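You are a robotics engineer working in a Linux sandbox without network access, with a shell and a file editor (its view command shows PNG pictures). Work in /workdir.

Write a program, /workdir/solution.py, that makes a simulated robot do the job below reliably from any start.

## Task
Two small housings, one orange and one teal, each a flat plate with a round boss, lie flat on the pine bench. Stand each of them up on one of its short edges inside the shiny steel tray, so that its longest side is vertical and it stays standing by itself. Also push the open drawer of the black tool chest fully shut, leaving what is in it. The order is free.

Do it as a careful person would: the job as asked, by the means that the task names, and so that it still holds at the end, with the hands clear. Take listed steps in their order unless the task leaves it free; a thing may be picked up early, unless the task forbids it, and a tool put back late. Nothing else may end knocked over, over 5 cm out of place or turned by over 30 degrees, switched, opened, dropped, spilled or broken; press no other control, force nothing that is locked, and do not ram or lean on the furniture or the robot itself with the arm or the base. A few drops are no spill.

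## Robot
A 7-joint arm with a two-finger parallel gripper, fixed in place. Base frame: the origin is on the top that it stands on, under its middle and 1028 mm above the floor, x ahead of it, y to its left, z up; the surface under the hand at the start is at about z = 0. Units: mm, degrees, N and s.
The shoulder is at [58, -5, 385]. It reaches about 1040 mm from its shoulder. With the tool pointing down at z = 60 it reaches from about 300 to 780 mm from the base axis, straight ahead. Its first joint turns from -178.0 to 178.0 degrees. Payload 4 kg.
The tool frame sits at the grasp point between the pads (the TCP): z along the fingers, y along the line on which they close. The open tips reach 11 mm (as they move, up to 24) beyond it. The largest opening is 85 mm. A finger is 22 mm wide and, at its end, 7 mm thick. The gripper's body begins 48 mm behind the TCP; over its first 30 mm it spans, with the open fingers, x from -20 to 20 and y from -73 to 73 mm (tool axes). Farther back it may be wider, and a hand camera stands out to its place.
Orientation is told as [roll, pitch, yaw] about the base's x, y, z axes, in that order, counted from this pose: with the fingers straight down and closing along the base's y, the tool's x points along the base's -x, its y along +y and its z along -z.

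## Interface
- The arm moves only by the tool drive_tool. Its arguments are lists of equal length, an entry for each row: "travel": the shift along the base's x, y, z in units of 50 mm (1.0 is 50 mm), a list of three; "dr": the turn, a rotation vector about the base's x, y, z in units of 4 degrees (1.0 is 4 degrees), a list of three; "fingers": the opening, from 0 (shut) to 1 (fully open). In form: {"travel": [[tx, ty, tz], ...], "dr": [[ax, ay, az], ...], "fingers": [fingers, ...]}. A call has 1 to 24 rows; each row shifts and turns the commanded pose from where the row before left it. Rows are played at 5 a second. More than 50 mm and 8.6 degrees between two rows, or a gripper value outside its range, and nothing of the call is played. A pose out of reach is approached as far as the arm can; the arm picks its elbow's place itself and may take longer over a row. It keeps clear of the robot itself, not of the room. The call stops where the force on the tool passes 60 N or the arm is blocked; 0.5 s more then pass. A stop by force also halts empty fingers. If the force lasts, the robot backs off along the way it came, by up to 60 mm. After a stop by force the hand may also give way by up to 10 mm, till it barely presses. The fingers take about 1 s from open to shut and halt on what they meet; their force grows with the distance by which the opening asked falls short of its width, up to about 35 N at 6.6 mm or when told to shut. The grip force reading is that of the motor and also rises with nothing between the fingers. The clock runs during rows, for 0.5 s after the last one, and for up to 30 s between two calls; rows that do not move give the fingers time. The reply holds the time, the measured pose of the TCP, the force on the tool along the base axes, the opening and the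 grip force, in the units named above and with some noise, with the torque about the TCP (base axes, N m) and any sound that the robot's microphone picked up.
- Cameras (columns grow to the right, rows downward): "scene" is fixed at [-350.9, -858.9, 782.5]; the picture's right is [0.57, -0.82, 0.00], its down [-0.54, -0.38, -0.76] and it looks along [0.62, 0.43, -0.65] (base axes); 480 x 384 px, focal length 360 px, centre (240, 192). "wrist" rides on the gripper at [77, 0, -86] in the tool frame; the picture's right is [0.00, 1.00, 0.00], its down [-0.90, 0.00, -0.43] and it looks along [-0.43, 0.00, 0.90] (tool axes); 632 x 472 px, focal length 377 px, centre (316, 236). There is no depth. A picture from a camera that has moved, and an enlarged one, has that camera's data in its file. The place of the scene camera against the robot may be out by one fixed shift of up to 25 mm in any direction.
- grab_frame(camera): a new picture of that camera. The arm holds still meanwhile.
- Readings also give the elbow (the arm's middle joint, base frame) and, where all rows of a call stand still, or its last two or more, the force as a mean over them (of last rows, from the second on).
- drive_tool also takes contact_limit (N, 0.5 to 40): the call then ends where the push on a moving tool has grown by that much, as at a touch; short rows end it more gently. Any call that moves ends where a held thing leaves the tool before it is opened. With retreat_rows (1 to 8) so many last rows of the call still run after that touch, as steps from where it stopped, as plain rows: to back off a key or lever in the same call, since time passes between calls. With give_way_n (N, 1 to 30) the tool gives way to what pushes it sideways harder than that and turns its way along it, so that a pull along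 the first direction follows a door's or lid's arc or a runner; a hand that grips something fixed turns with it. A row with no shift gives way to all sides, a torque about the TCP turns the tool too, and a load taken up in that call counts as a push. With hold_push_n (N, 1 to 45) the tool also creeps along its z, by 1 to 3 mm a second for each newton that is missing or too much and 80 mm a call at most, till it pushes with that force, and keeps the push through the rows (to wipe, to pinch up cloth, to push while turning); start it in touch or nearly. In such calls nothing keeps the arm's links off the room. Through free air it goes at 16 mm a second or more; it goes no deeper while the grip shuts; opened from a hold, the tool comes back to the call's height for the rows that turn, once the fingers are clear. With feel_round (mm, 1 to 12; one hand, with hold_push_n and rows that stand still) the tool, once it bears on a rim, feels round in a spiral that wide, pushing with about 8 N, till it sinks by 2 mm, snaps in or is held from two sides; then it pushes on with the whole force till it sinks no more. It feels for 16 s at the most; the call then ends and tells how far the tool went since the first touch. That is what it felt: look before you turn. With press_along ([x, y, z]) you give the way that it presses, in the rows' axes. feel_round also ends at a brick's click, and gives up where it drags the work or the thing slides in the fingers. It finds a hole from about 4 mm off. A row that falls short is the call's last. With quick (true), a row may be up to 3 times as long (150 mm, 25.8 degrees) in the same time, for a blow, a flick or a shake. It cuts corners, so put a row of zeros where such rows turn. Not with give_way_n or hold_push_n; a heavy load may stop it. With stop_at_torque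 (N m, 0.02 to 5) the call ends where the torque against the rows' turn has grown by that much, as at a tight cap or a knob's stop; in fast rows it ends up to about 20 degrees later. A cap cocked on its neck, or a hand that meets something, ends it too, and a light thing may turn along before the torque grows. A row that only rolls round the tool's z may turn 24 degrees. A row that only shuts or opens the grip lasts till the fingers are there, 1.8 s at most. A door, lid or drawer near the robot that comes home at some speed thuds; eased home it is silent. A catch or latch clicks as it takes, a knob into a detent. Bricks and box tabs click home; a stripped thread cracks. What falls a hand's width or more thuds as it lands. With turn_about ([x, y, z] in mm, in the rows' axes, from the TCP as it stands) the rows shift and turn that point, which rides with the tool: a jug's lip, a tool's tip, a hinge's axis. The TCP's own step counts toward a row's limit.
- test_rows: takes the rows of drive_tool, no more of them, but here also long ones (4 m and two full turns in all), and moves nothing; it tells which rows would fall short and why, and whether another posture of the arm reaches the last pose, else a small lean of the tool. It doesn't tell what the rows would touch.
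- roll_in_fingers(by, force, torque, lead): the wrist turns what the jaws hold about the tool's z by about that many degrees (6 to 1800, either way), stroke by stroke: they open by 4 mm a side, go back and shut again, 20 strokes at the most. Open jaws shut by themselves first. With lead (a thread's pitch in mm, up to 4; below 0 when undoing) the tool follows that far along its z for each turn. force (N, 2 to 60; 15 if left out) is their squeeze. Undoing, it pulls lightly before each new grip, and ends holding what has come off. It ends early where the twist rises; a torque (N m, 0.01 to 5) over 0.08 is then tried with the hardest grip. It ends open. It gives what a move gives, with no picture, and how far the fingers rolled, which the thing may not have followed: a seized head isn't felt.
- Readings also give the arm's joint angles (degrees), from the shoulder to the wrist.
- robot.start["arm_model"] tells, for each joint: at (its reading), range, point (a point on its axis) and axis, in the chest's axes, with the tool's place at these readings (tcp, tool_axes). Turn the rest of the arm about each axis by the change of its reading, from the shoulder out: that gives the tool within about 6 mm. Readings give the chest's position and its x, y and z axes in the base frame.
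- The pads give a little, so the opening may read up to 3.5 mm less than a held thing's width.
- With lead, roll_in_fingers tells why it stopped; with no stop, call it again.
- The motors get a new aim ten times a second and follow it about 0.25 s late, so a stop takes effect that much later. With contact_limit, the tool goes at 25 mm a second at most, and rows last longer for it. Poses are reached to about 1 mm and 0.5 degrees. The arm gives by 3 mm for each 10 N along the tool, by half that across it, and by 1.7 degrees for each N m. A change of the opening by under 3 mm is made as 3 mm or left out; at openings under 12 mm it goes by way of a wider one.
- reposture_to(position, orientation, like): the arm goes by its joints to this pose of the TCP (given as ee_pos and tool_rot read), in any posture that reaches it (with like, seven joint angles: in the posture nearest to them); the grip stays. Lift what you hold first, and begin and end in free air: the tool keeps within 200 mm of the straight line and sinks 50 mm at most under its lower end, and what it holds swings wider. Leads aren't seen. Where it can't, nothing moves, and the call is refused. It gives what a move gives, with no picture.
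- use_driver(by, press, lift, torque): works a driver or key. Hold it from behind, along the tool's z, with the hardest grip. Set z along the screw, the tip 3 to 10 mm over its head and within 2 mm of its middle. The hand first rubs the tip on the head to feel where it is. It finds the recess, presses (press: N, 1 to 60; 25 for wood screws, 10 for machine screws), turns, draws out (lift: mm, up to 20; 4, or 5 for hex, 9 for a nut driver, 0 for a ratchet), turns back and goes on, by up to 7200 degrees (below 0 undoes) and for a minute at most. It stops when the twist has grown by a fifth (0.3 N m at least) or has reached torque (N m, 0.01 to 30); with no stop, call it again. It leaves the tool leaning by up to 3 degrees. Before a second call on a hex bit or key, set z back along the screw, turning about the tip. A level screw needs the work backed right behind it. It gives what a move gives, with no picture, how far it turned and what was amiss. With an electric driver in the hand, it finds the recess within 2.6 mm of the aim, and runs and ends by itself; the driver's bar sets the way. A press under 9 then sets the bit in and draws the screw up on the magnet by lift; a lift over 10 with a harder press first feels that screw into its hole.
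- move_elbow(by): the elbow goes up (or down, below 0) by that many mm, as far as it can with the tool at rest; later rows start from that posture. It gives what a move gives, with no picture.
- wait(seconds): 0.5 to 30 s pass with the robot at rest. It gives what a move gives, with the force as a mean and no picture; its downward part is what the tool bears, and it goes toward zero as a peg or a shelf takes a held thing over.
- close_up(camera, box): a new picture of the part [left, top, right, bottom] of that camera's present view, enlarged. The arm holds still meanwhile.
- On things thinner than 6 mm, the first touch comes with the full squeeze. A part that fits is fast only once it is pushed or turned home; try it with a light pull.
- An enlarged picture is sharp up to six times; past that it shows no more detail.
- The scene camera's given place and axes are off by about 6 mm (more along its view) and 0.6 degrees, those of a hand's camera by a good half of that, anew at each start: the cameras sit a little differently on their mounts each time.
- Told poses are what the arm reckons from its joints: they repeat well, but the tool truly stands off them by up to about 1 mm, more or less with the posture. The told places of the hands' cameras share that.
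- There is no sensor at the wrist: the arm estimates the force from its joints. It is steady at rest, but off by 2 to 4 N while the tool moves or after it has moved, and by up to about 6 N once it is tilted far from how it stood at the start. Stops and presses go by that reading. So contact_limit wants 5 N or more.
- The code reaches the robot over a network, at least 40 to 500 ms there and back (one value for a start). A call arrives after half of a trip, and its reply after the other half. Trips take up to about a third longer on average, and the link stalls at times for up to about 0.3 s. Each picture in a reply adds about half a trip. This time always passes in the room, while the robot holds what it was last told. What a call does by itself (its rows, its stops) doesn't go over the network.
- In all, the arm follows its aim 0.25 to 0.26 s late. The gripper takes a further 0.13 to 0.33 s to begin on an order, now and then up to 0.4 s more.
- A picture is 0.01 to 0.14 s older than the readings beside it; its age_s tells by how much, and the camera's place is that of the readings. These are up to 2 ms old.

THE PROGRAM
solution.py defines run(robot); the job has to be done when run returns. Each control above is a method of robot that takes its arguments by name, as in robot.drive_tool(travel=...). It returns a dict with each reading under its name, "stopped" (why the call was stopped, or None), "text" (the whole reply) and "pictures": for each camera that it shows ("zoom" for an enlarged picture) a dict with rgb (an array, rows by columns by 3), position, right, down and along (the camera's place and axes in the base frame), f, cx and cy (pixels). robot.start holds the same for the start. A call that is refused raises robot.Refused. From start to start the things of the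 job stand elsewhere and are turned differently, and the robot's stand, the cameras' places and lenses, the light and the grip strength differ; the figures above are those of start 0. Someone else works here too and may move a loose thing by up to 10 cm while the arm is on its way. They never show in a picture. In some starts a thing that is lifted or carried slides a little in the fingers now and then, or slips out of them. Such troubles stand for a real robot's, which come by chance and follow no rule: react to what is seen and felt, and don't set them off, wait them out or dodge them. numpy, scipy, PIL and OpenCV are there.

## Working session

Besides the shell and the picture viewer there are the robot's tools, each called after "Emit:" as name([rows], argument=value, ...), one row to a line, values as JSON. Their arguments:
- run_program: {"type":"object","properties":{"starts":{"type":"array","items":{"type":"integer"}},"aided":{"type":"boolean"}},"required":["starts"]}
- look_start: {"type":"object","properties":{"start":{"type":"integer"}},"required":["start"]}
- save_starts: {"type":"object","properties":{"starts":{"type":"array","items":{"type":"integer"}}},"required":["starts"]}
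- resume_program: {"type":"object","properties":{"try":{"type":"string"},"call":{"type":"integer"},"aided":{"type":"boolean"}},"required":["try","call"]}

Start 0 reads:
t: 0.0
ee_pos: [478.8, -308.8, 266.1]
tool_rot: [0.0, 0.0, -0.1]
ft_force: [0.0, 0.0, 0.0]
moment: [0.0, 0.0, 0.0]
width: 85.2
gripper_force: 0.1
joint angles: [-27.1, 35.9, 15.7, 83.6, -10.3, 61.9, -135.2]
elbow: [277.9, -118.1, 724.9]
chest position: [0.0, -0.0, 384.7]
chest axes: [[1.0, -0.0004, 0.0], [0.0004, 1.0, 0.0], [0.0, 0.0, 1.0]]
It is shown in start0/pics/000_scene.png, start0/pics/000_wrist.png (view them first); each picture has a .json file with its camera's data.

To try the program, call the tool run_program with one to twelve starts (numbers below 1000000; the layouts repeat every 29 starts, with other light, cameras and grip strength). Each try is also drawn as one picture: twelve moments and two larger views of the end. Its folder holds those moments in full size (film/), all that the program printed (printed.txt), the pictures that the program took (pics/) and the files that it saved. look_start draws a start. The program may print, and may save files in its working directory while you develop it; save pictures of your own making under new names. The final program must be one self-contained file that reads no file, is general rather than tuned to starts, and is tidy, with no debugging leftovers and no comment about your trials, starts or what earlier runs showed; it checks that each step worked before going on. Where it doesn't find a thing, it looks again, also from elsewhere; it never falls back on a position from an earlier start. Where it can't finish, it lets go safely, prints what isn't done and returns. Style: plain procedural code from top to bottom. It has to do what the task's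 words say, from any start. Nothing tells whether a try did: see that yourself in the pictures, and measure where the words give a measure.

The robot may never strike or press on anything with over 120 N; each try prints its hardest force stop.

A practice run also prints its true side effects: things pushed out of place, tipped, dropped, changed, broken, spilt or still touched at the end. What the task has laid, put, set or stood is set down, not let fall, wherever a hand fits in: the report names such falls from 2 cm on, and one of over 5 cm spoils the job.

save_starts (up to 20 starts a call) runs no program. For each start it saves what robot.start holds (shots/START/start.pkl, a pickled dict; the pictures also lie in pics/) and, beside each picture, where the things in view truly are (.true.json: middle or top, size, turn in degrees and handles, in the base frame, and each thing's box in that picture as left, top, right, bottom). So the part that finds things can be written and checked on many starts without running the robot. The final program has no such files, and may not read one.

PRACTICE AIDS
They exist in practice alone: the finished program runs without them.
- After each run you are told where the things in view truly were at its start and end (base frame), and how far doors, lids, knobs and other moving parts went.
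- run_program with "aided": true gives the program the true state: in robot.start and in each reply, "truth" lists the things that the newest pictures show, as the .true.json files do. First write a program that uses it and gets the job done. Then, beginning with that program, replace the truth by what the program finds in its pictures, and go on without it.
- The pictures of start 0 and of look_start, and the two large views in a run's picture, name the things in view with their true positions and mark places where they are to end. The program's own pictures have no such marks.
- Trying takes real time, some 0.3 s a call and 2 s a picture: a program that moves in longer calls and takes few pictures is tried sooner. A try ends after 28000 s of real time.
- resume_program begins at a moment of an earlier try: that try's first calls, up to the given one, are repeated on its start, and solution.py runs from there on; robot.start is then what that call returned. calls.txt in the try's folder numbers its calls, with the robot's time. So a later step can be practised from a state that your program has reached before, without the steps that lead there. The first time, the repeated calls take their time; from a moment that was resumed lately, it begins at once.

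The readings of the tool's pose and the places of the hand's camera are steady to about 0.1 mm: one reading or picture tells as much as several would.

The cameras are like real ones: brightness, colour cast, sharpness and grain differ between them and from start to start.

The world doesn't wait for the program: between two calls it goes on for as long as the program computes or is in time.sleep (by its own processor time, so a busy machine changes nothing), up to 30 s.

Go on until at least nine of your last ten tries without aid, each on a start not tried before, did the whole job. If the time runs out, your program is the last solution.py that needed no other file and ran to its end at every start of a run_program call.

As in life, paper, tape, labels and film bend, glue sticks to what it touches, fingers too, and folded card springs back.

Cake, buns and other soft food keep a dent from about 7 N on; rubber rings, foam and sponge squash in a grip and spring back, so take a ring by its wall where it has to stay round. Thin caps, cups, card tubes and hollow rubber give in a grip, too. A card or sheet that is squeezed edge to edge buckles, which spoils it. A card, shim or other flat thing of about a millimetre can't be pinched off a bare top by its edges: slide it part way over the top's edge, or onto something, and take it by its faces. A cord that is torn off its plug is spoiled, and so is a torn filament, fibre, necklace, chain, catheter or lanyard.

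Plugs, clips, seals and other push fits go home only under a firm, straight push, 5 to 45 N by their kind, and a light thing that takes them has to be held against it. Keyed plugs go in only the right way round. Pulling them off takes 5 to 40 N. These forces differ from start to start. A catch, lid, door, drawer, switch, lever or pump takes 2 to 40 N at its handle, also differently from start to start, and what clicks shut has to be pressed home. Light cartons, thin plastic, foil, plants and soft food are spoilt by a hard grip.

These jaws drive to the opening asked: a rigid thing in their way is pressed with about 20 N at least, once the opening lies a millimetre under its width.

```bash
cd /workdir; ls -laR . | head -50; cat start0/pics/*.json; nproc; python3 -c "import cv2, scipy, numpy; print(cv2.__version__, scipy.__version__, numpy.__version__)"
```

```text
.:
total 16
drwxr-xr-x  4 agent agent 4096 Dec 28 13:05 .
drwxr-xr-x 22 root  root  4096 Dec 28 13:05 ..
drwxr-xr-x  2 agent agent 4096 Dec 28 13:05 pics
drwxr-xr-x  3 agent agent 4096 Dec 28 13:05 start0

./pics:
total 8
drwxr-xr-x 2 agent agent 4096 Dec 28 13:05 .
drwxr-xr-x 4 agent agent 4096 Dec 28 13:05 ..

./start0:
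total 12
drwxr-xr-x 3 agent agent 4096 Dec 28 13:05 .
drwxr-xr-x 4 agent agent 4096 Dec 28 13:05 ..
drwxr-xr-x 2 agent agent 4096 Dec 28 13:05 pics

./start0/pics:
total 708
drwxr-xr-x 2 agent agent   4096 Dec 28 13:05 .
drwxr-xr-x 3 agent agent   4096 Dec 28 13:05 ..
-rw-r--r-- 1 agent agent    197 Jan  1  1970 000_scene.json
-rw-r--r-- 1 agent agent 349470 Jan  1  1970 000_scene.png
-rw-r--r-- 1 agent agent    191 Jan  1  1970 000_wrist.json
-rw-r--r-- 1 agent agent 354768 Jan  1  1970 000_wrist.png
{"position": [-350.9, -858.9, 782.5], "right": [0.5748, -0.8183, 0.0], "down": [-0.5354, -0.3761, -0.7562], "along": [0.6188, 0.4347, -0.6543], "f": 359.6, "cx": 240.0, "cy": 192.0, "age_s": 0.033}{"position": [402.3, -308.9, 353.1], "right": [0.0001, 1.0, -0.0002], "down": [0.9027, 0.0, 0.4303], "along": [0.4303, -0.0002, -0.9027], "f": 376.8, "cx": 316.0, "cy": 236.0, "age_s": 0.047}2
4.12.0 1.16.1 2.3.5
```

View /workdir/start0/pics/000_scene.png

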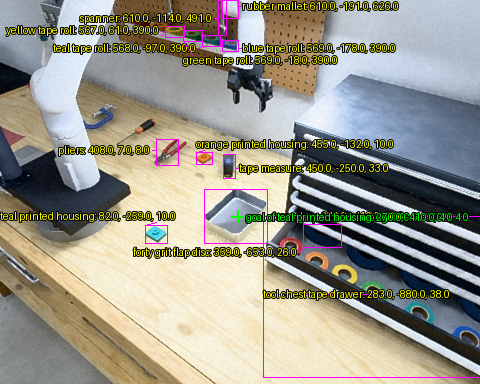

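View /workdir/start0/pics/000_wrist.png

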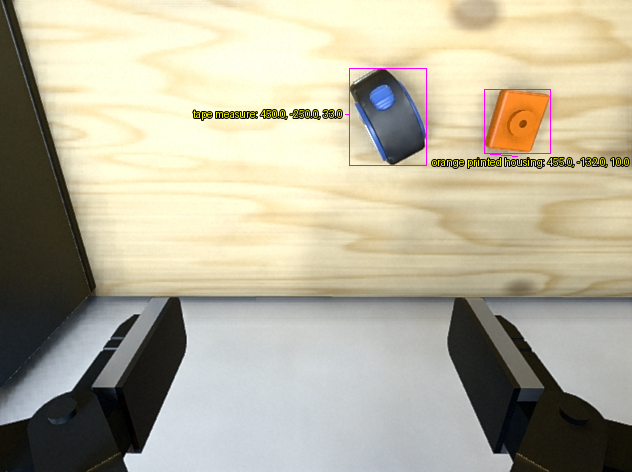

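Emit:
save_starts(starts=[0,1,2,3,4,5,6,7,8,9,10,11,12,13,14,15,16,17,18,19])

```text
shots/0: start.pkl, pics/000_scene.true.json, pics/000_wrist.true.json
shots/1: start.pkl, pics/000_scene.true.json, pics/000_wrist.true.json
shots/2: start.pkl, pics/000_scene.true.json, pics/000_wrist.true.json
shots/3: start.pkl, pics/000_scene.true.json, pics/000_wrist.true.json
shots/4: start.pkl, pics/000_scene.true.json, pics/000_wrist.true.json
shots/5: start.pkl, pics/000_scene.true.json, pics/000_wrist.true.json
shots/6: start.pkl, pics/000_scene.true.json, pics/000_wrist.true.json
shots/7: start.pkl, pics/000_scene.true.json, pics/000_wrist.true.json
shots/8: start.pkl, pics/000_scene.true.json, pics/000_wrist.true.json
shots/9: start.pkl, pics/000_scene.true.json, pics/000_wrist.true.json
shots/10: start.pkl, pics/000_scene.true.json, pics/000_wrist.true.json
shots/11: start.pkl, pics/000_scene.true.json, pics/000_wrist.true.json
shots/12: start.pkl, pics/000_scene.true.json, pics/000_wrist.true.json
shots/13: start.pkl, pics/000_scene.true.json, pics/000_wrist.true.json
shots/14: start.pkl, pics/000_scene.true.json, pics/000_wrist.true.json
shots/15: start.pkl, pics/000_scene.true.json, pics/000_wrist.true.json
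shots/16: start.pkl, pics/000_scene.true.json, pics/000_wrist.true.json
shots/17: start.pkl, pics/000_scene.true.json, pics/000_wrist.true.json
shots/18: start.pkl, pics/000_scene.true.json, pics/000_wrist.true.json
shots/19: start.pkl, pics/000_scene.true.json, pics/000_wrist.true.json
```

```bash
cd /workdir; ls -R shots/0; cat shots/0/pics/*.true.json; python3 -c "
import pickle
d=pickle.load(open('shots/0/start.pkl','rb'))
for k,v in d.items():
    if k!='pictures': print(k,':',v)
for k,v in d['pictures'].items(): print(k,{a:(b if a!='rgb' else b.shape) for a,b in v.items()})
"
```

```text
shots/0:
pics
start.pkl

shots/0/pics:
000_scene.json
000_scene.png
000_scene.true.json
000_wrist.json
000_wrist.png
000_wrist.true.json
{"time_s": 0.0, "things": [{"name": "orange printed housing", "centre": [455.0, -132.0, 10.0], "size": [50.0, 40.0, 20.0], "yaw": 174.0, "tilt": 0, "foot_top_z": [0.0, 20.0], "box": [196, 152, 212, 164]}, {"name": "screw tray", "top": [270.0, -410.0, 4.0], "size": [164.0, 124.0], "yaw": 180.0}, {"name": "teal printed housing", "centre": [82.0, -259.0, 10.0], "size": [50.0, 40.0, 20.0], "yaw": 90.0, "tilt": 0, "foot_top_z": [0.0, 20.0], "box": [145, 225, 167, 243]}, {"name": "tool chest tape drawer", "centre": [283.0, -880.0, 38.0], "handles": [[148.0, -880.0, 73.0]], "moves": "slides", "axis": [-1.0, 0.0, 0.0], "now": 120.0, "shut_open": [0.0, 242.0], "box": [263, 216, 480, 377]}, {"name": "blue tape roll", "centre": [569.0, -178.0, 390.0], "size": [59.0, 60.0, 19.0], "yaw": -93.0, "tilt": 0, "foot_top_z": [380.0, 399.0], "box": [222, 40, 238, 51]}, {"name": "tape measure", "centre": [450.0, -250.0, 33.0], "size": [72.0, 32.0, 67.0], "yaw": -150.0, "tilt": 1, "foot_top_z": [0.0, 67.0], "box": [223, 154, 235, 178]}, {"name": "teal tape roll", "centre":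 [568.0, -97.0, 390.0], "size": [59.0, 60.0, 19.0], "yaw": -88.0, "tilt": 0, "foot_top_z": [380.0, 399.0], "box": [202, 35, 220, 46]}, {"name": "rubber mallet", "centre": [610.0, -191.0, 626.0], "size": [319.0, 101.0, 58.0], "yaw": 179.0, "tilt": 95, "foot_top_z": [465.0, 788.0], "handles": [[606.0, -191.0, 727.0]], "box": [222, 0, 238, 18]}, {"name": "spanner", "centre": [610.0, -114.0, 491.0], "size": [174.0, 30.0, 9.0], "yaw": 168.0, "tilt": 93, "foot_top_z": [404.0, 578.0], "handles": [[610.0, -114.0, 490.0]], "box": [218, 0, 226, 35]}, {"name": "green tape roll", "centre": [569.0, -18.0, 390.0], "size": [59.0, 60.0, 19.0], "yaw": -94.0, "tilt": 0, "foot_top_z": [380.0, 399.0], "box": [183, 30, 202, 41]}, {"name": "screw tray", "centre": [270.0, -410.0, 20.0], "size": [170.0, 130.0, 40.0], "yaw": 180.0, "tilt": 0, "foot_top_z": [0.0, 40.0], "box": [204, 189, 267, 243]}, {"name": "yellow tape roll", "centre": [567.0, 61.0, 390.0], "size": [59.0, 60.0, 19.0], "yaw": -90.0, "tilt": 0, "foot_top_z": [380.0, 399.0], "box": [165, 26, 184, 37]}, {"name": "pliers", "centre": [408.0, 7.0, 8.0], "size": [173.0, 40.0, 16.0], "yaw": -170.0, "tilt": 1, "foot_top_z": [-2.0, 17.0], "handles": [[449.0, 7.0, 7.0]], "box": [156, 139, 178, 165]}, {"name": "forty grit flap disc", "centre": [359.0, -653.0, 26.0], "size": [114.0, 111.0, 12.0], "yaw": -89.0, "tilt": 0, "foot_top_z": [20.0, 32.0], "box": [303, 224, 341, 247]}]}{"time_s": 0.0, "things": [{"name": "orange printed housing", "centre": [455.0, -132.0, 10.0], "size": [50.0, 40.0, 20.0], "yaw": 174.0, "tilt": 0, "foot_top_z": [0.0, 20.0], "box": [484, 89, 550, 153]}, {"name": "screw tray", "top": [270.0, -410.0, 4.0], "size": [164.0, 124.0], "yaw": 180.0}, {"name": "teal printed housing", "centre": [82.0, -259.0, 10.0], "size": [50.0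, 40.0, 20.0], "yaw": 90.0, "tilt": 0, "foot_top_z": [0.0, 20.0]}, {"name": "tool chest tape drawer", "centre": [283.0, -880.0, 38.0], "handles": [[148.0, -880.0, 73.0]], "moves": "slides", "axis": [-1.0, 0.0, 0.0], "now": 120.0, "shut_open": [0.0, 242.0]}, {"name": "blue tape roll", "centre": [569.0, -178.0, 390.0], "size": [59.0, 60.0, 19.0], "yaw": -93.0, "tilt": 0, "foot_top_z": [380.0, 399.0]}, {"name": "tape measure", "centre": [450.0, -250.0, 33.0], "size": [72.0, 32.0, 67.0], "yaw": -150.0, "tilt": 1, "foot_top_z": [0.0, 67.0], "box": [349, 68, 426, 165]}, {"name": "teal tape roll", "centre": [568.0, -97.0, 390.0], "size": [59.0, 60.0, 19.0], "yaw": -88.0, "tilt": 0, "foot_top_z": [380.0, 399.0]}, {"name": "rubber mallet", "centre": [610.0, -191.0, 626.0], "size": [319.0, 101.0, 58.0], "yaw": 179.0, "tilt": 95, "foot_top_z": [465.0, 788.0], "handles": [[606.0, -191.0, 727.0]]}, {"name": "spanner", "centre": [610.0, -114.0, 491.0], "size": [174.0, 30.0, 9.0], "yaw": 168.0, "tilt": 93, "foot_top_z": [404.0, 578.0], "handles": [[610.0, -114.0, 490.0]]}, {"name": "green tape roll", "centre": [569.0, -18.0, 390.0], "size": [59.0, 60.0, 19.0], "yaw": -94.0, "tilt": 0, "foot_top_z": [380.0, 399.0]}, {"name": "screw tray", "centre": [270.0, -410.0, 20.0], "size": [170.0, 130.0, 40.0], "yaw": 180.0, "tilt": 0, "foot_top_z": [0.0, 40.0]}, {"name": "yellow tape roll", "centre": [567.0, 61.0, 390.0], "size": [59.0, 60.0, 19.0], "yaw": -90.0, "tilt": 0, "foot_top_z": [380.0, 399.0]}, {"name": "pliers", "centre": [408.0, 7.0, 8.0], "size": [173.0, 40.0, 16.0], "yaw": -170.0, "tilt": 1, "foot_top_z": [-2.0, 17.0], "handles": [[449.0, 7.0, 7.0]]}, {"name": "forty grit flap disc", "centre": [359.0, -653.0, 26.0], "size": [114.0, 111.0, 12.0], "yaw": -89.0, "tilt": 0, "foot_top_z":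 [20.0, 32.0]}]}stopped : None
text : t: 0.0
ee_pos: [478.8, -308.8, 266.1]
tool_rot: [0.0, 0.0, -0.1]
ft_force: [0.0, 0.0, 0.0]
moment: [0.0, 0.0, 0.0]
width: 85.2
gripper_force: 0.1
joint angles: [-27.1, 35.9, 15.7, 83.6, -10.3, 61.9, -135.2]
elbow: [277.9, -118.1, 724.9]
chest position: [0.0, -0.0, 384.7]
chest axes: [[1.0, -0.0004, 0.0], [0.0004, 1.0, 0.0], [0.0, 0.0, 1.0]]
t : 0.0
ee_pos : [478.8, -308.8, 266.1]
tool_rot : [0.0, 0.0, -0.1]
ft_force : [0.0, 0.0, 0.0]
moment : [0.0, 0.0, 0.0]
width : 85.2
gripper_force : 0.1
joint angles : [-27.1, 35.9, 15.7, 83.6, -10.3, 61.9, -135.2]
elbow : [277.9, -118.1, 724.9]
chest position : [0.0, -0.0, 384.7]
chest axes : [[1.0, -0.0004, 0.0], [0.0004, 1.0, 0.0], [0.0, 0.0, 1.0]]
arm_model : {'at': [-27.09, 35.89, 15.73, 83.6, -10.35, 61.91, -135.19], 'range': [[-175.0, 175.0], [-126.0, 126.0], [-175.0, 175.0], [2.0, 145.0], [-175.0, 175.0], [-117.0, 117.0], [-175.0, 175.0]], 'point': [[60.0, 0.0, -128.3], [57.6, -4.8, 0.0], [164.5, -66.6, 170.5], [278.3, -118.0, 339.9], [412.7, -242.9, 240.8], [479.1, -308.7, 191.0], [479.2, -308.6, 23.5]], 'axis': [[0.0, 0.0, 1.0], [0.4553, 0.8903, 0.0], [-0.522, 0.2669, -0.8101], [0.6338, 0.757, -0.1589], [-0.6254, 0.6224, 0.4706], [0.7052, 0.709, -0.0005], [0.0001, 0.0005, 1.0]], 'slides': [False, False, False, False, False, False, False], 'tcp': [479.2, -308.7, -118.6], 'tool_axes': [[-1.0, 0.0006, 0.0001], [0.0006, 1.0, -0.0005], [-0.0001, -0.0005, -1.0]]}
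scene {'position': array([-350.9, -858.9,  782.5]), 'right': array([ 0.5748, -0.8183,  0.    ]), 'down': array([-0.5354, -0.3761, -0.7562]), 'along': array([ 0.6188,  0.4347, -0.6543]), 'f': 359.6, 'cx': 240.0, 'cy': 192.0, 'age_s': 0.033, 'rgb': (384, 480, 3)}
wrist {'position': array([ 402.3, -308.9,  353.1]), 'right': array([ 1.e-04,  1.e+00, -2.e-04]), 'down': array([0.9027, 0.    , 0.4303]), 'along': array([ 4.303e-01, -2.000e-04, -9.027e-01]), 'f': 376.8, 'cx': 316.0, 'cy': 236.0, 'age_s': 0.047, 'rgb': (472, 632, 3)}
```

Emit:
save_starts(starts=[20,21,22,23,24,25,26,27,28,29,30,31,32,33,34,35,36,37,38,39])

```text
shots/20: start.pkl, pics/000_scene.true.json, pics/000_wrist.true.json
shots/21: start.pkl, pics/000_scene.true.json, pics/000_wrist.true.json
shots/22: start.pkl, pics/000_scene.true.json, pics/000_wrist.true.json
shots/23: start.pkl, pics/000_scene.true.json, pics/000_wrist.true.json
shots/24: start.pkl, pics/000_scene.true.json, pics/000_wrist.true.json
shots/25: start.pkl, pics/000_scene.true.json, pics/000_wrist.true.json
shots/26: start.pkl, pics/000_scene.true.json, pics/000_wrist.true.json
shots/27: start.pkl, pics/000_scene.true.json, pics/000_wrist.true.json
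shots/28: start.pkl, pics/000_scene.true.json, pics/000_wrist.true.json
shots/29: start.pkl, pics/000_scene.true.json, pics/000_wrist.true.json
shots/30: start.pkl, pics/000_scene.true.json, pics/000_wrist.true.json
shots/31: start.pkl, pics/000_scene.true.json, pics/000_wrist.true.json
shots/32: start.pkl, pics/000_scene.true.json, pics/000_wrist.true.json
shots/33: start.pkl, pics/000_scene.true.json, pics/000_wrist.true.json
shots/34: start.pkl, pics/000_scene.true.json, pics/000_wrist.true.json
shots/35: start.pkl, pics/000_scene.true.json, pics/000_wrist.true.json
shots/36: start.pkl, pics/000_scene.true.json, pics/000_wrist.true.json
shots/37: start.pkl, pics/000_scene.true.json, pics/000_wrist.true.json
shots/38: start.pkl, pics/000_scene.true.json, pics/000_wrist.true.json
shots/39: start.pkl, pics/000_scene.true.json, pics/000_wrist.true.json
```

```bash
cd /workdir; cat > tab.py <<'E'
import json,pickle,sys
import numpy as np
for s in range(40):
    d=pickle.load(open(f'shots/{s}/start.pkl','rb'))
    T={}
    for c in ('scene','wrist'):
        for t in json.load(open(f'shots/{s}/pics/000_{c}.true.json'))['things']:
            if 'top' in t: continue
            T.setdefault(t['name'],t)
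    def f(n):
        t=T.get(n)
        if not t: return 'None'
        return f"{t['centre']} y{t.get('yaw')} {t.get('size','')}"
    dr=T.get('tool chest tape drawer')
    print(s,'ee',d['ee_pos'],d['tool_rot'],'cam',d['pictures']['scene']['position'],d['pictures']['scene']['f'],d['pictures']['wrist']['f'])
    print('   O',f('orange printed housing'),'T',f('teal printed housing'),'tray',f('screw tray'))
    print('   dr',dr and (dr['handles'],dr['axis'],dr['now']), [ (n,t['centre'],t.get('yaw')) for n,t in T.items() if not any(k in n for k in('housing','tray','drawer','roll','mallet','spanner'))])
E
python3 tab.py
```

```text
0 ee [478.8, -308.8, 266.1] [0.0, 0.0, -0.1] cam [-350.9 -858.9  782.5] 359.6 376.8
   O [455.0, -132.0, 10.0] y174.0 [50.0, 40.0, 20.0] T [82.0, -259.0, 10.0] y90.0 [50.0, 40.0, 20.0] tray [270.0, -410.0, 20.0] y180.0 [170.0, 130.0, 40.0]
   dr ([[148.0, -880.0, 73.0]], [-1.0, 0.0, 0.0], 120.0) [('tape measure', [450.0, -250.0, 33.0], -150.0), ('pliers', [408.0, 7.0, 8.0], -170.0), ('forty grit flap disc', [359.0, -653.0, 26.0], -89.0)]
1 ee [475.5, 208.7, 331.1] [0.0, 0.0, 0.0] cam [ 183.9 -678.5  893.7] 414.6 376.8
   O [308.0, -8.0, 10.0] y-10.0 [50.0, 40.0, 20.0] T [314.0, 102.0, 10.0] y-74.0 [50.0, 40.0, 20.0] tray None
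   dr ([[798.0, -518.0, 73.0]], [-0.71, -0.71, 0.0], 120.0) [('tape measure', [565.0, 142.0, 33.0], -105.0), ('pliers', [354.0, 294.0, 8.0], -125.0)]
2 ee [539.0, 69.2, 347.0] [0.0, 0.0, 0.2] cam [-221.   833.1  334. ] 510.3 376.8
   O [78.0, 260.0, 10.0] y140.0 [50.0, 40.0, 20.0] T [529.0, 144.0, 10.0] y-171.0 [50.0, 40.0, 20.0] tray [410.0, 43.0, 20.0] y-135.0 [170.0, 130.0, 40.0]
   dr ([[656.0, -376.0, 73.0]], [-0.71, -0.71, 0.0], 120.0) [('tape measure', [424.0, 283.0, 33.0], -105.0), ('tool chest lid', [877.0, -155.0, 362.0], None)]
3 ee [438.1, -336.7, 292.6] [0.0, 0.0, -0.1] cam [ -41.9 -226.7 1069.7] 462.6 376.8
   O [236.0, -157.0, 10.0] y171.0 [50.0, 40.0, 20.0] T [146.0, -271.0, 10.0] y40.0 [50.0, 40.0, 20.0] tray [270.0, -410.0, 20.0] y180.0 [170.0, 130.0, 40.0]
   dr ([[148.0, -880.0, 73.0]], [-1.0, 0.0, 0.0], 120.0) [('tape measure', [450.0, -250.0, 33.0], -150.0)]
4 ee [499.1, -141.4, 338.3] [0.0, -0.1, 0.0] cam [ 776.9 -737.2  871.4] 376.4 376.8
   O [400.0, -124.0, 10.0] y-52.0 [50.0, 40.0, 20.0] T [277.0, 83.0, 10.0] y-61.0 [50.0, 40.0, 20.0] tray [552.0, -99.0, 20.0] y-135.0 [170.0, 130.0, 40.0]
   dr ([[798.0, -517.0, 73.0]], [-0.71, -0.71, 0.0], 120.0) [('tape measure', [565.0, 142.0, 33.0], -105.0), ('forty grit flap disc', [787.0, -208.0, 26.0], -44.0)]
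5 ee [511.7, -182.5, 337.3] [0.0, 0.0, 0.0] cam [ 411.7 -443.8 1037.6] 388.3 376.8
   O [388.0, -28.0, 10.0] y-123.0 [50.0, 40.0, 20.0] T [436.0, 152.0, 10.0] y28.0 [50.0, 40.0, 20.0] tray [516.0, -64.0, 20.0] y-135.0 [170.0, 130.0, 40.0]
   dr ([[762.0, -482.0, 73.0]], [-0.71, -0.71, 0.0], 120.0) [('forty grit flap disc', [751.0, -172.0, 26.0], -44.0)]
6 ee [442.2, -315.7, 332.7] [0.0, 0.0, 0.0] cam [ 406.7 -327.5 1088.4] 423.8 376.8
   O [348.0, 222.0, 10.0] y-173.0 [50.0, 40.0, 20.0] T [367.0, 14.0, 10.0] y-80.0 [50.0, 40.0, 20.0] tray [481.0, -28.0, 20.0] y-135.0 [170.0, 130.0, 40.0]
   dr ([[727.0, -447.0, 73.0]], [-0.71, -0.71, 0.0], 120.0) [('forty grit flap disc', [716.0, -137.0, 26.0], -44.0)]
7 ee [318.9, 440.0, 270.3] [0.0, 0.0, 0.0] cam [ 585.9  362.7 1110.1] 351.5 376.8
   O [292.0, 568.0, 10.0] y-46.0 [50.0, 40.0, 20.0] T [68.0, 267.0, 10.0] y-101.0 [50.0, 40.0, 20.0] tray [360.0, 320.0, 20.0] y-90.0 [170.0, 130.0, 40.0]
   dr ([[830.0, 198.0, 73.0]], [0.0, -1.0, 0.0], 120.0) [('tape measure', [200.0, 500.0, 33.0], -60.0)]
8 ee [484.5, 97.7, 275.0] [0.0, 0.0, 0.2] cam [ 339.7 -379.1 1043.4] 358.0 376.8
   O [245.0, 180.0, 10.0] y30.0 [50.0, 40.0, 20.0] T [597.0, 114.0, 10.0] y-151.0 [50.0, 40.0, 20.0] tray [445.0, 7.0, 20.0] y-135.0 [170.0, 130.0, 40.0]
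   dr ([[692.0, -411.0, 73.0]], [-0.71, -0.71, 0.0], 120.0) [('tape measure', [459.0, 248.0, 33.0], -105.0), ('forty grit flap disc', [681.0, -102.0, 26.0], -44.0)]
9 ee [456.9, 179.8, 365.1] [0.0, 0.0, 0.0] cam [ 317.1 -131.7 1106.3] 515.3 376.8
   O [295.0, 231.0, 10.0] y-21.0 [50.0, 40.0, 20.0] T [265.0, 128.0, 10.0] y10.0 [50.0, 40.0, 20.0] tray [445.0, 7.0, 20.0] y-135.0 [170.0, 130.0, 40.0]
   dr ([[692.0, -411.0, 73.0]], [-0.71, -0.71, 0.0], 120.0) [('tape measure', [459.0, 248.0, 33.0], -105.0)]
10 ee [259.9, -404.5, 317.6] [0.0, 0.0, 0.0] cam [-183.8 -540.4  910.1] 365.7 376.8
   O [321.0, -64.0, 10.0] y-107.0 [50.0, 40.0, 20.0] T [322.0, 163.0, 10.0] y49.0 [50.0, 40.0, 20.0] tray None
   dr ([[798.0, -517.0, 73.0]], [-0.71, -0.71, 0.0], 120.0) []
11 ee [492.4, 192.4, 339.2] [0.0, 0.0, 0.1] cam [ 627.1 -114.4 1067.6] 330.1 376.8
   O [369.0, -7.0, 10.0] y-40.0 [50.0, 40.0, 20.0] T [574.0, 86.0, 10.0] y69.0 [50.0, 40.0, 20.0] tray [516.0, -64.0, 20.0] y-135.0 [170.0, 130.0, 40.0]
   dr ([[762.0, -482.0, 73.0]], [-0.71, -0.71, 0.0], 120.0) [('tape measure', [530.0, 177.0, 33.0], -105.0), ('pliers', [318.0, 329.0, 8.0], -125.0)]
12 ee [501.4, -209.1, 371.0] [0.0, 0.0, 0.0] cam [ 264.4 -363.7 1074.6] 397.8 376.8
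   O [326.0, 240.0, 10.0] y-125.0 [50.0, 40.0, 20.0] T [293.0, 108.0, 10.0] y105.0 [50.0, 40.0, 20.0] tray [481.0, -28.0, 20.0] y-135.0 [170.0, 130.0, 40.0]
   dr ([[727.0, -447.0, 73.0]], [-0.71, -0.71, 0.0], 120.0) [('nine millimeter hex socket', [735.0, -167.0, 262.0], -46.0), ('forty grit flap disc', [716.0, -137.0, 26.0], -44.0), ('tool chest lid', [948.0, -226.0, 362.0], None)]
13 ee [284.5, -361.1, 354.4] [0.0, 0.0, 0.0] cam [ -62.7 -541.1 1098.4] 360.3 376.8
   O [172.0, -232.0, 10.0] y-49.0 [50.0, 40.0, 20.0] T [376.0, -89.0, 10.0] y-177.0 [50.0, 40.0, 20.0] tray [270.0, -410.0, 20.0] y180.0 [170.0, 130.0, 40.0]
   dr ([[148.0, -880.0, 73.0]], [-1.0, 0.0, 0.0], 120.0) [('tape measure', [450.0, -250.0, 33.0], -150.0), ('forty grit flap disc', [359.0, -653.0, 26.0], -89.0)]
14 ee [451.8, 86.0, 370.9] [0.0, 0.0, 0.0] cam [ 222.1 -291.3 1115.8] 401.0 376.8
   O [310.0, 168.0, 10.0] y-154.0 [50.0, 40.0, 20.0] T [399.0, -192.0, 10.0] y-48.0 [50.0, 40.0, 20.0] tray [481.0, -99.0, 20.0] y-135.0 [170.0, 130.0, 40.0]
   dr ([[727.0, -517.0, 73.0]], [-0.71, -0.71, 0.0], 120.0) [('tape measure', [495.0, 142.0, 33.0], -105.0)]
15 ee [372.4, -293.9, 344.3] [0.0, -0.1, 0.0] cam [ 705.8 -749.5  808.4] 430.9 376.8
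   O [592.0, 137.0, 10.0] y139.0 [50.0, 40.0, 20.0] T [308.0, 4.0, 10.0] y39.0 [50.0, 40.0, 20.0] tray [516.0, -64.0, 20.0] y-135.0 [170.0, 130.0, 40.0]
   dr ([[762.0, -482.0, 73.0]], [-0.71, -0.71, 0.0], 120.0) []
16 ee [489.1, 65.7, 350.6] [0.0, 0.0, 0.0] cam [ 442.2 -391.6 1006.8] 390.3 376.8
   O [605.0, 188.0, 10.0] y114.0 [50.0, 40.0, 20.0] T [375.0, 47.0, 10.0] y164.0 [50.0, 40.0, 20.0] tray [481.0, -28.0, 20.0] y-135.0 [170.0, 130.0, 40.0]
   dr ([[727.0, -447.0, 73.0]], [-0.71, -0.71, 0.0], 120.0) [('tape measure', [495.0, 212.0, 33.0], -105.0)]
17 ee [-136.7, -438.9, 280.9] [0.0, 0.0, -0.1] cam [ -22.6 -671.3 1110.5] 373.9 376.8
   O [305.0, -208.0, 10.0] y-162.0 [50.0, 40.0, 20.0] T [118.0, -236.0, 10.0] y5.0 [50.0, 40.0, 20.0] tray None
   dr ([[198.0, -930.0, 73.0]], [-1.0, 0.0, 0.0], 120.0) []
18 ee [450.4, -324.0, 330.3] [0.0, 0.0, 0.1] cam [ 422.3 -377.8 1093. ] 387.9 376.8
   O [452.0, 320.0, 10.0] y153.0 [50.0, 40.0, 20.0] T [407.0, -20.0, 10.0] y118.0 [50.0, 40.0, 20.0] tray [516.0, -64.0, 20.0] y-135.0 [170.0, 130.0, 40.0]
   dr ([[762.0, -482.0, 73.0]], [-0.71, -0.71, 0.0], 120.0) []
19 ee [307.5, -371.4, 353.9] [0.0, 0.0, 0.0] cam [ 171.2 -113.1 1085. ] 377.8 376.8
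   O [314.0, 64.0, 10.0] y-52.0 [50.0, 40.0, 20.0] T [404.0, 286.0, 10.0] y-152.0 [50.0, 40.0, 20.0] tray None
   dr ([[727.0, -447.0, 73.0]], [-0.71, -0.71, 0.0], 120.0) []
20 ee [281.2, -407.5, 354.9] [0.0, 0.0, 0.0] cam [ 339.4 -445.9  974.5] 412.2 376.8
   O [559.0, 154.0, 10.0] y-149.0 [50.0, 40.0, 20.0] T [325.0, -147.0, 10.0] y64.0 [50.0, 40.0, 20.0] tray None
   dr ([[727.0, -447.0, 73.0]], [-0.71, -0.71, 0.0], 120.0) []
21 ee [448.2, 102.6, 371.0] [0.0, 0.0, 0.0] cam [ 288.2 -238.  1115.3] 452.9 376.8
   O [386.0, 253.0, 10.0] y54.0 [50.0, 40.0, 20.0] T [276.0, 117.0, 10.0] y-119.0 [50.0, 40.0, 20.0] tray [516.0, -64.0, 20.0] y-135.0 [170.0, 130.0, 40.0]
   dr ([[762.0, -482.0, 73.0]], [-0.71, -0.71, 0.0], 120.0) [('tape measure', [530.0, 177.0, 33.0], -105.0)]
22 ee [531.0, -57.8, 270.0] [0.1, 0.1, -0.1] cam [1062.6 -135.9  865.5] 453.8 376.8
   O [95.0, 275.0, 10.0] y-54.0 [50.0, 40.0, 20.0] T [341.0, 373.0, 10.0] y19.0 [50.0, 40.0, 20.0] tray None
   dr ([[930.0, 198.0, 73.0]], [0.0, -1.0, 0.0], 120.0) []
23 ee [103.3, -448.3, 282.4] [-0.1, -0.1, 0.0] cam [ -40.3 -575.8 1069.6] 430.0 376.8
   O [485.0, -194.0, 10.0] y94.0 [50.0, 40.0, 20.0] T [190.0, -202.0, 10.0] y99.0 [50.0, 40.0, 20.0] tray [320.0, -460.0, 20.0] y180.0 [170.0, 130.0, 40.0]
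   dr ([[198.0, -930.0, 73.0]], [-1.0, 0.0, 0.0], 120.0) []
24 ee [39.2, -458.8, 302.4] [-0.2, 0.0, 0.1] cam [  45.4 -460.2 1072.9] 381.0 376.8
   O [245.0, -163.0, 10.0] y-91.0 [50.0, 40.0, 20.0] T [184.0, -260.0, 10.0] y90.0 [50.0, 40.0, 20.0] tray [320.0, -360.0, 20.0] y180.0 [170.0, 130.0, 40.0]
   dr ([[198.0, -830.0, 73.0]], [-1.0, 0.0, 0.0], 120.0) []
25 ee [542.7, 37.2, 276.6] [0.1, -0.2, 0.2] cam [  99.6 -149.9 1075.3] 334.6 376.8
   O [389.0, 446.0, 10.0] y-130.0 [50.0, 40.0, 20.0] T [310.0, 304.0, 10.0] y-179.0 [50.0, 40.0, 20.0] tray [445.0, 7.0, 20.0] y-135.0 [170.0, 130.0, 40.0]
   dr ([[692.0, -411.0, 73.0]], [-0.71, -0.71, 0.0], 120.0) [('tape measure', [459.0, 248.0, 33.0], -105.0), ('tool chest lid', [913.0, -190.0, 362.0], None)]
26 ee [534.1, -97.4, 330.1] [0.0, 0.1, 0.0] cam [ 250.2 -224.  1095.1] 401.2 376.8
   O [532.0, 144.0, 10.0] y29.0 [50.0, 40.0, 20.0] T [347.0, 210.0, 10.0] y-96.0 [50.0, 40.0, 20.0] tray [445.0, -64.0, 20.0] y-135.0 [170.0, 130.0, 40.0]
   dr ([[692.0, -482.0, 73.0]], [-0.71, -0.71, 0.0], 120.0) [('tool chest lid', [913.0, -261.0, 362.0], None), ('tape measure', [459.0, 177.0, 33.0], -105.0), ('sixty grit flap disc', [770.0, -271.0, 26.0], -45.0)]
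27 ee [458.2, -293.2, 363.0] [0.0, -0.1, 0.0] cam [ 240.9 -855.7  757.4] 380.8 376.8
   O [378.0, 197.0, 10.0] y147.0 [50.0, 40.0, 20.0] T [325.0, -145.0, 10.0] y38.0 [50.0, 40.0, 20.0] tray [481.0, -99.0, 20.0] y-135.0 [170.0, 130.0, 40.0]
   dr ([[727.0, -517.0, 73.0]], [-0.71, -0.71, 0.0], 120.0) [('seven millimeter hex socket', [698.0, -174.0, 261.0], -47.0), ('forty grit flap disc', [716.0, -208.0, 26.0], -44.0)]
28 ee [484.8, 54.9, 314.3] [0.0, 0.0, 0.0] cam [ 390.4 -428.6 1070.4] 449.3 376.8
   O [377.0, 295.0, 10.0] y8.0 [50.0, 40.0, 20.0] T [260.0, 185.0, 10.0] y-8.0 [50.0, 40.0, 20.0] tray [445.0, -64.0, 20.0] y-135.0 [170.0, 130.0, 40.0]
   dr ([[692.0, -482.0, 73.0]], [-0.71, -0.71, 0.0], 120.0) [('tape measure', [459.0, 177.0, 33.0], -105.0)]
29 ee [444.6, -327.2, 327.0] [0.0, 0.0, -0.1] cam [ -54.7 -491.  1089.7] 350.0 376.8
   O [455.0, -132.0, 10.0] y174.0 [50.0, 40.0, 20.0] T [82.0, -259.0, 10.0] y90.0 [50.0, 40.0, 20.0] tray [270.0, -410.0, 20.0] y180.0 [170.0, 130.0, 40.0]
   dr ([[148.0, -880.0, 73.0]], [-1.0, 0.0, 0.0], 120.0) [('tape measure', [450.0, -250.0, 33.0], -150.0)]
30 ee [579.2, -110.6, 282.2] [0.0, 0.0, 0.0] cam [ 424.8 -446.7 1093.5] 412.7 376.8
   O [308.0, -8.0, 10.0] y-10.0 [50.0, 40.0, 20.0] T [314.0, 102.0, 10.0] y-74.0 [50.0, 40.0, 20.0] tray [552.0, -99.0, 20.0] y-135.0 [170.0, 130.0, 40.0]
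   dr ([[798.0, -517.0, 73.0]], [-0.71, -0.71, 0.0], 120.0) [('forty grit flap disc', [787.0, -208.0, 26.0], -44.0), ('tape measure', [565.0, 142.0, 33.0], -105.0)]
31 ee [454.6, -68.8, 370.8] [0.0, 0.0, 0.0] cam [  61.  -174.1 1109. ] 326.9 376.8
   O [78.0, 260.0, 10.0] y140.0 [50.0, 40.0, 20.0] T [529.0, 144.0, 10.0] y-171.0 [50.0, 40.0, 20.0] tray [410.0, 43.0, 20.0] y-135.0 [170.0, 130.0, 40.0]
   dr ([[656.0, -376.0, 73.0]], [-0.71, -0.71, 0.0], 120.0) [('forty grit flap disc', [645.0, -66.0, 26.0], -44.0), ('tool chest lid', [877.0, -155.0, 362.0], None)]
32 ee [378.1, -368.9, 270.3] [0.0, -0.1, -0.1] cam [ -68.7 -495.6 1079.3] 365.4 376.8
   O [236.0, -157.0, 10.0] y171.0 [50.0, 40.0, 20.0] T [146.0, -271.0, 10.0] y40.0 [50.0, 40.0, 20.0] tray [270.0, -410.0, 20.0] y180.0 [170.0, 130.0, 40.0]
   dr ([[148.0, -880.0, 73.0]], [-1.0, 0.0, 0.0], 120.0) [('tape measure', [450.0, -250.0, 33.0], -150.0)]
33 ee [540.3, 61.0, 290.8] [0.1, -0.1, 0.0] cam [ 464.8 -395.4 1116.1] 448.8 376.8
   O [400.0, -124.0, 10.0] y-52.0 [50.0, 40.0, 20.0] T [277.0, 83.0, 10.0] y-61.0 [50.0, 40.0, 20.0] tray [552.0, -99.0, 20.0] y-135.0 [170.0, 130.0, 40.0]
   dr ([[798.0, -517.0, 73.0]], [-0.71, -0.71, 0.0], 120.0) [('tape measure', [565.0, 142.0, 33.0], -105.0), ('pliers', [354.0, 294.0, 8.0], -125.0)]
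34 ee [439.5, 258.1, 370.9] [0.2, 0.0, 0.1] cam [ 276.7 -376.  1031.5] 344.5 376.8
   O [388.0, -28.0, 10.0] y-123.0 [50.0, 40.0, 20.0] T [436.0, 152.0, 10.0] y28.0 [50.0, 40.0, 20.0] tray None
   dr ([[762.0, -482.0, 73.0]], [-0.71, -0.71, 0.0], 120.0) [('tape measure', [530.0, 177.0, 33.0], -105.0), ('pliers', [318.0, 329.0, 8.0], -125.0)]
35 ee [507.0, 195.8, 291.4] [0.0, 0.0, 0.0] cam [ 394.2 -249.5 1104.2] 402.5 376.8
   O [348.0, 222.0, 10.0] y-173.0 [50.0, 40.0, 20.0] T [367.0, 14.0, 10.0] y-80.0 [50.0, 40.0, 20.0] tray [481.0, -28.0, 20.0] y-135.0 [170.0, 130.0, 40.0]
   dr ([[727.0, -447.0, 73.0]], [-0.71, -0.71, 0.0], 120.0) [('tape measure', [495.0, 212.0, 33.0], -105.0), ('pliers', [283.0, 364.0, 8.0], -125.0)]
36 ee [509.8, 62.2, 296.4] [0.0, 0.0, 0.0] cam [ 461.9   71.5 1100.3] 348.2 376.8
   O [292.0, 568.0, 10.0] y-46.0 [50.0, 40.0, 20.0] T [68.0, 267.0, 10.0] y-101.0 [50.0, 40.0, 20.0] tray [360.0, 320.0, 20.0] y-90.0 [170.0, 130.0, 40.0]
   dr ([[830.0, 198.0, 73.0]], [0.0, -1.0, 0.0], 120.0) [('forty grit flap disc', [603.0, 409.0, 26.0], 1.0)]
37 ee [537.4, -82.5, 305.0] [0.0, 0.0, 0.0] cam [ 193.  -573.9  900. ] 429.3 376.8
   O [245.0, 180.0, 10.0] y30.0 [50.0, 40.0, 20.0] T [597.0, 114.0, 10.0] y-151.0 [50.0, 40.0, 20.0] tray [445.0, 7.0, 20.0] y-135.0 [170.0, 130.0, 40.0]
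   dr ([[692.0, -411.0, 73.0]], [-0.71, -0.71, 0.0], 120.0) [('forty grit flap disc', [681.0, -102.0, 26.0], -44.0), ('sixty grit flap disc', [770.0, -200.0, 26.0], -45.0), ('tool chest lid', [913.0, -190.0, 362.0], None)]
38 ee [377.1, 263.3, 304.8] [0.1, 0.0, 0.0] cam [ 489.1 -399.5 1040. ] 395.2 376.8
   O [295.0, 231.0, 10.0] y-21.0 [50.0, 40.0, 20.0] T [265.0, 128.0, 10.0] y10.0 [50.0, 40.0, 20.0] tray [445.0, 7.0, 20.0] y-135.0 [170.0, 130.0, 40.0]
   dr ([[692.0, -411.0, 73.0]], [-0.71, -0.71, 0.0], 120.0) [('tape measure', [459.0, 248.0, 33.0], -105.0), ('pliers', [248.0, 400.0, 8.0], -125.0)]
39 ee [437.7, 140.2, 325.5] [0.0, 0.0, 0.0] cam [ 123.1 -760.3  848.2] 429.2 376.8
   O [321.0, -64.0, 10.0] y-107.0 [50.0, 40.0, 20.0] T [322.0, 163.0, 10.0] y49.0 [50.0, 40.0, 20.0] tray [552.0, -99.0, 20.0] y-135.0 [170.0, 130.0, 40.0]
   dr ([[798.0, -517.0, 73.0]], [-0.71, -0.71, 0.0], 120.0) [('tape measure', [565.0, 142.0, 33.0], -105.0), ('pliers', [354.0, 294.0, 8.0], -125.0)]
```

```bash
cd /workdir; mkdir -p v; cat > mont.py <<'E'
import pickle,sys,cv2,numpy as np
def mont(ims,cols):
    h=max(i.shape[0] for i in ims);w=max(i.shape[1] for i in ims)
    rows=(len(ims)+cols-1)//cols
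    M=np.zeros((rows*h,cols*w,3),np.uint8)
    for k,i in enumerate(ims):
        M[k//cols*h:k//cols*h+i.shape[0],k%cols*w:k%cols*w+i.shape[1]]=i
    return M
if __name__=='__main__':
  for name,rng in (('a',range(0,12)),('b',range(12,24)),('c',range(24,36))):
    for cam in ('scene','wrist'):
        ims=[]
        for s in rng:
            d=pickle.load(open(f'shots/{s}/start.pkl','rb'))
            im=np.ascontiguousarray(d['pictures'][cam]['rgb'][:,:,::-1])
            if cam=='wrist': im=cv2.resize(im,(474,354),interpolation=cv2.INTER_AREA)
            cv2.putText(im,str(s),(5,20),0,0.7,(0,0,255),2)
            ims.append(im)
        cv2.imwrite(f'v/{cam}_{name}.png',mont(ims,4))
E
python3 mont.py
```

```text
(no output)
```

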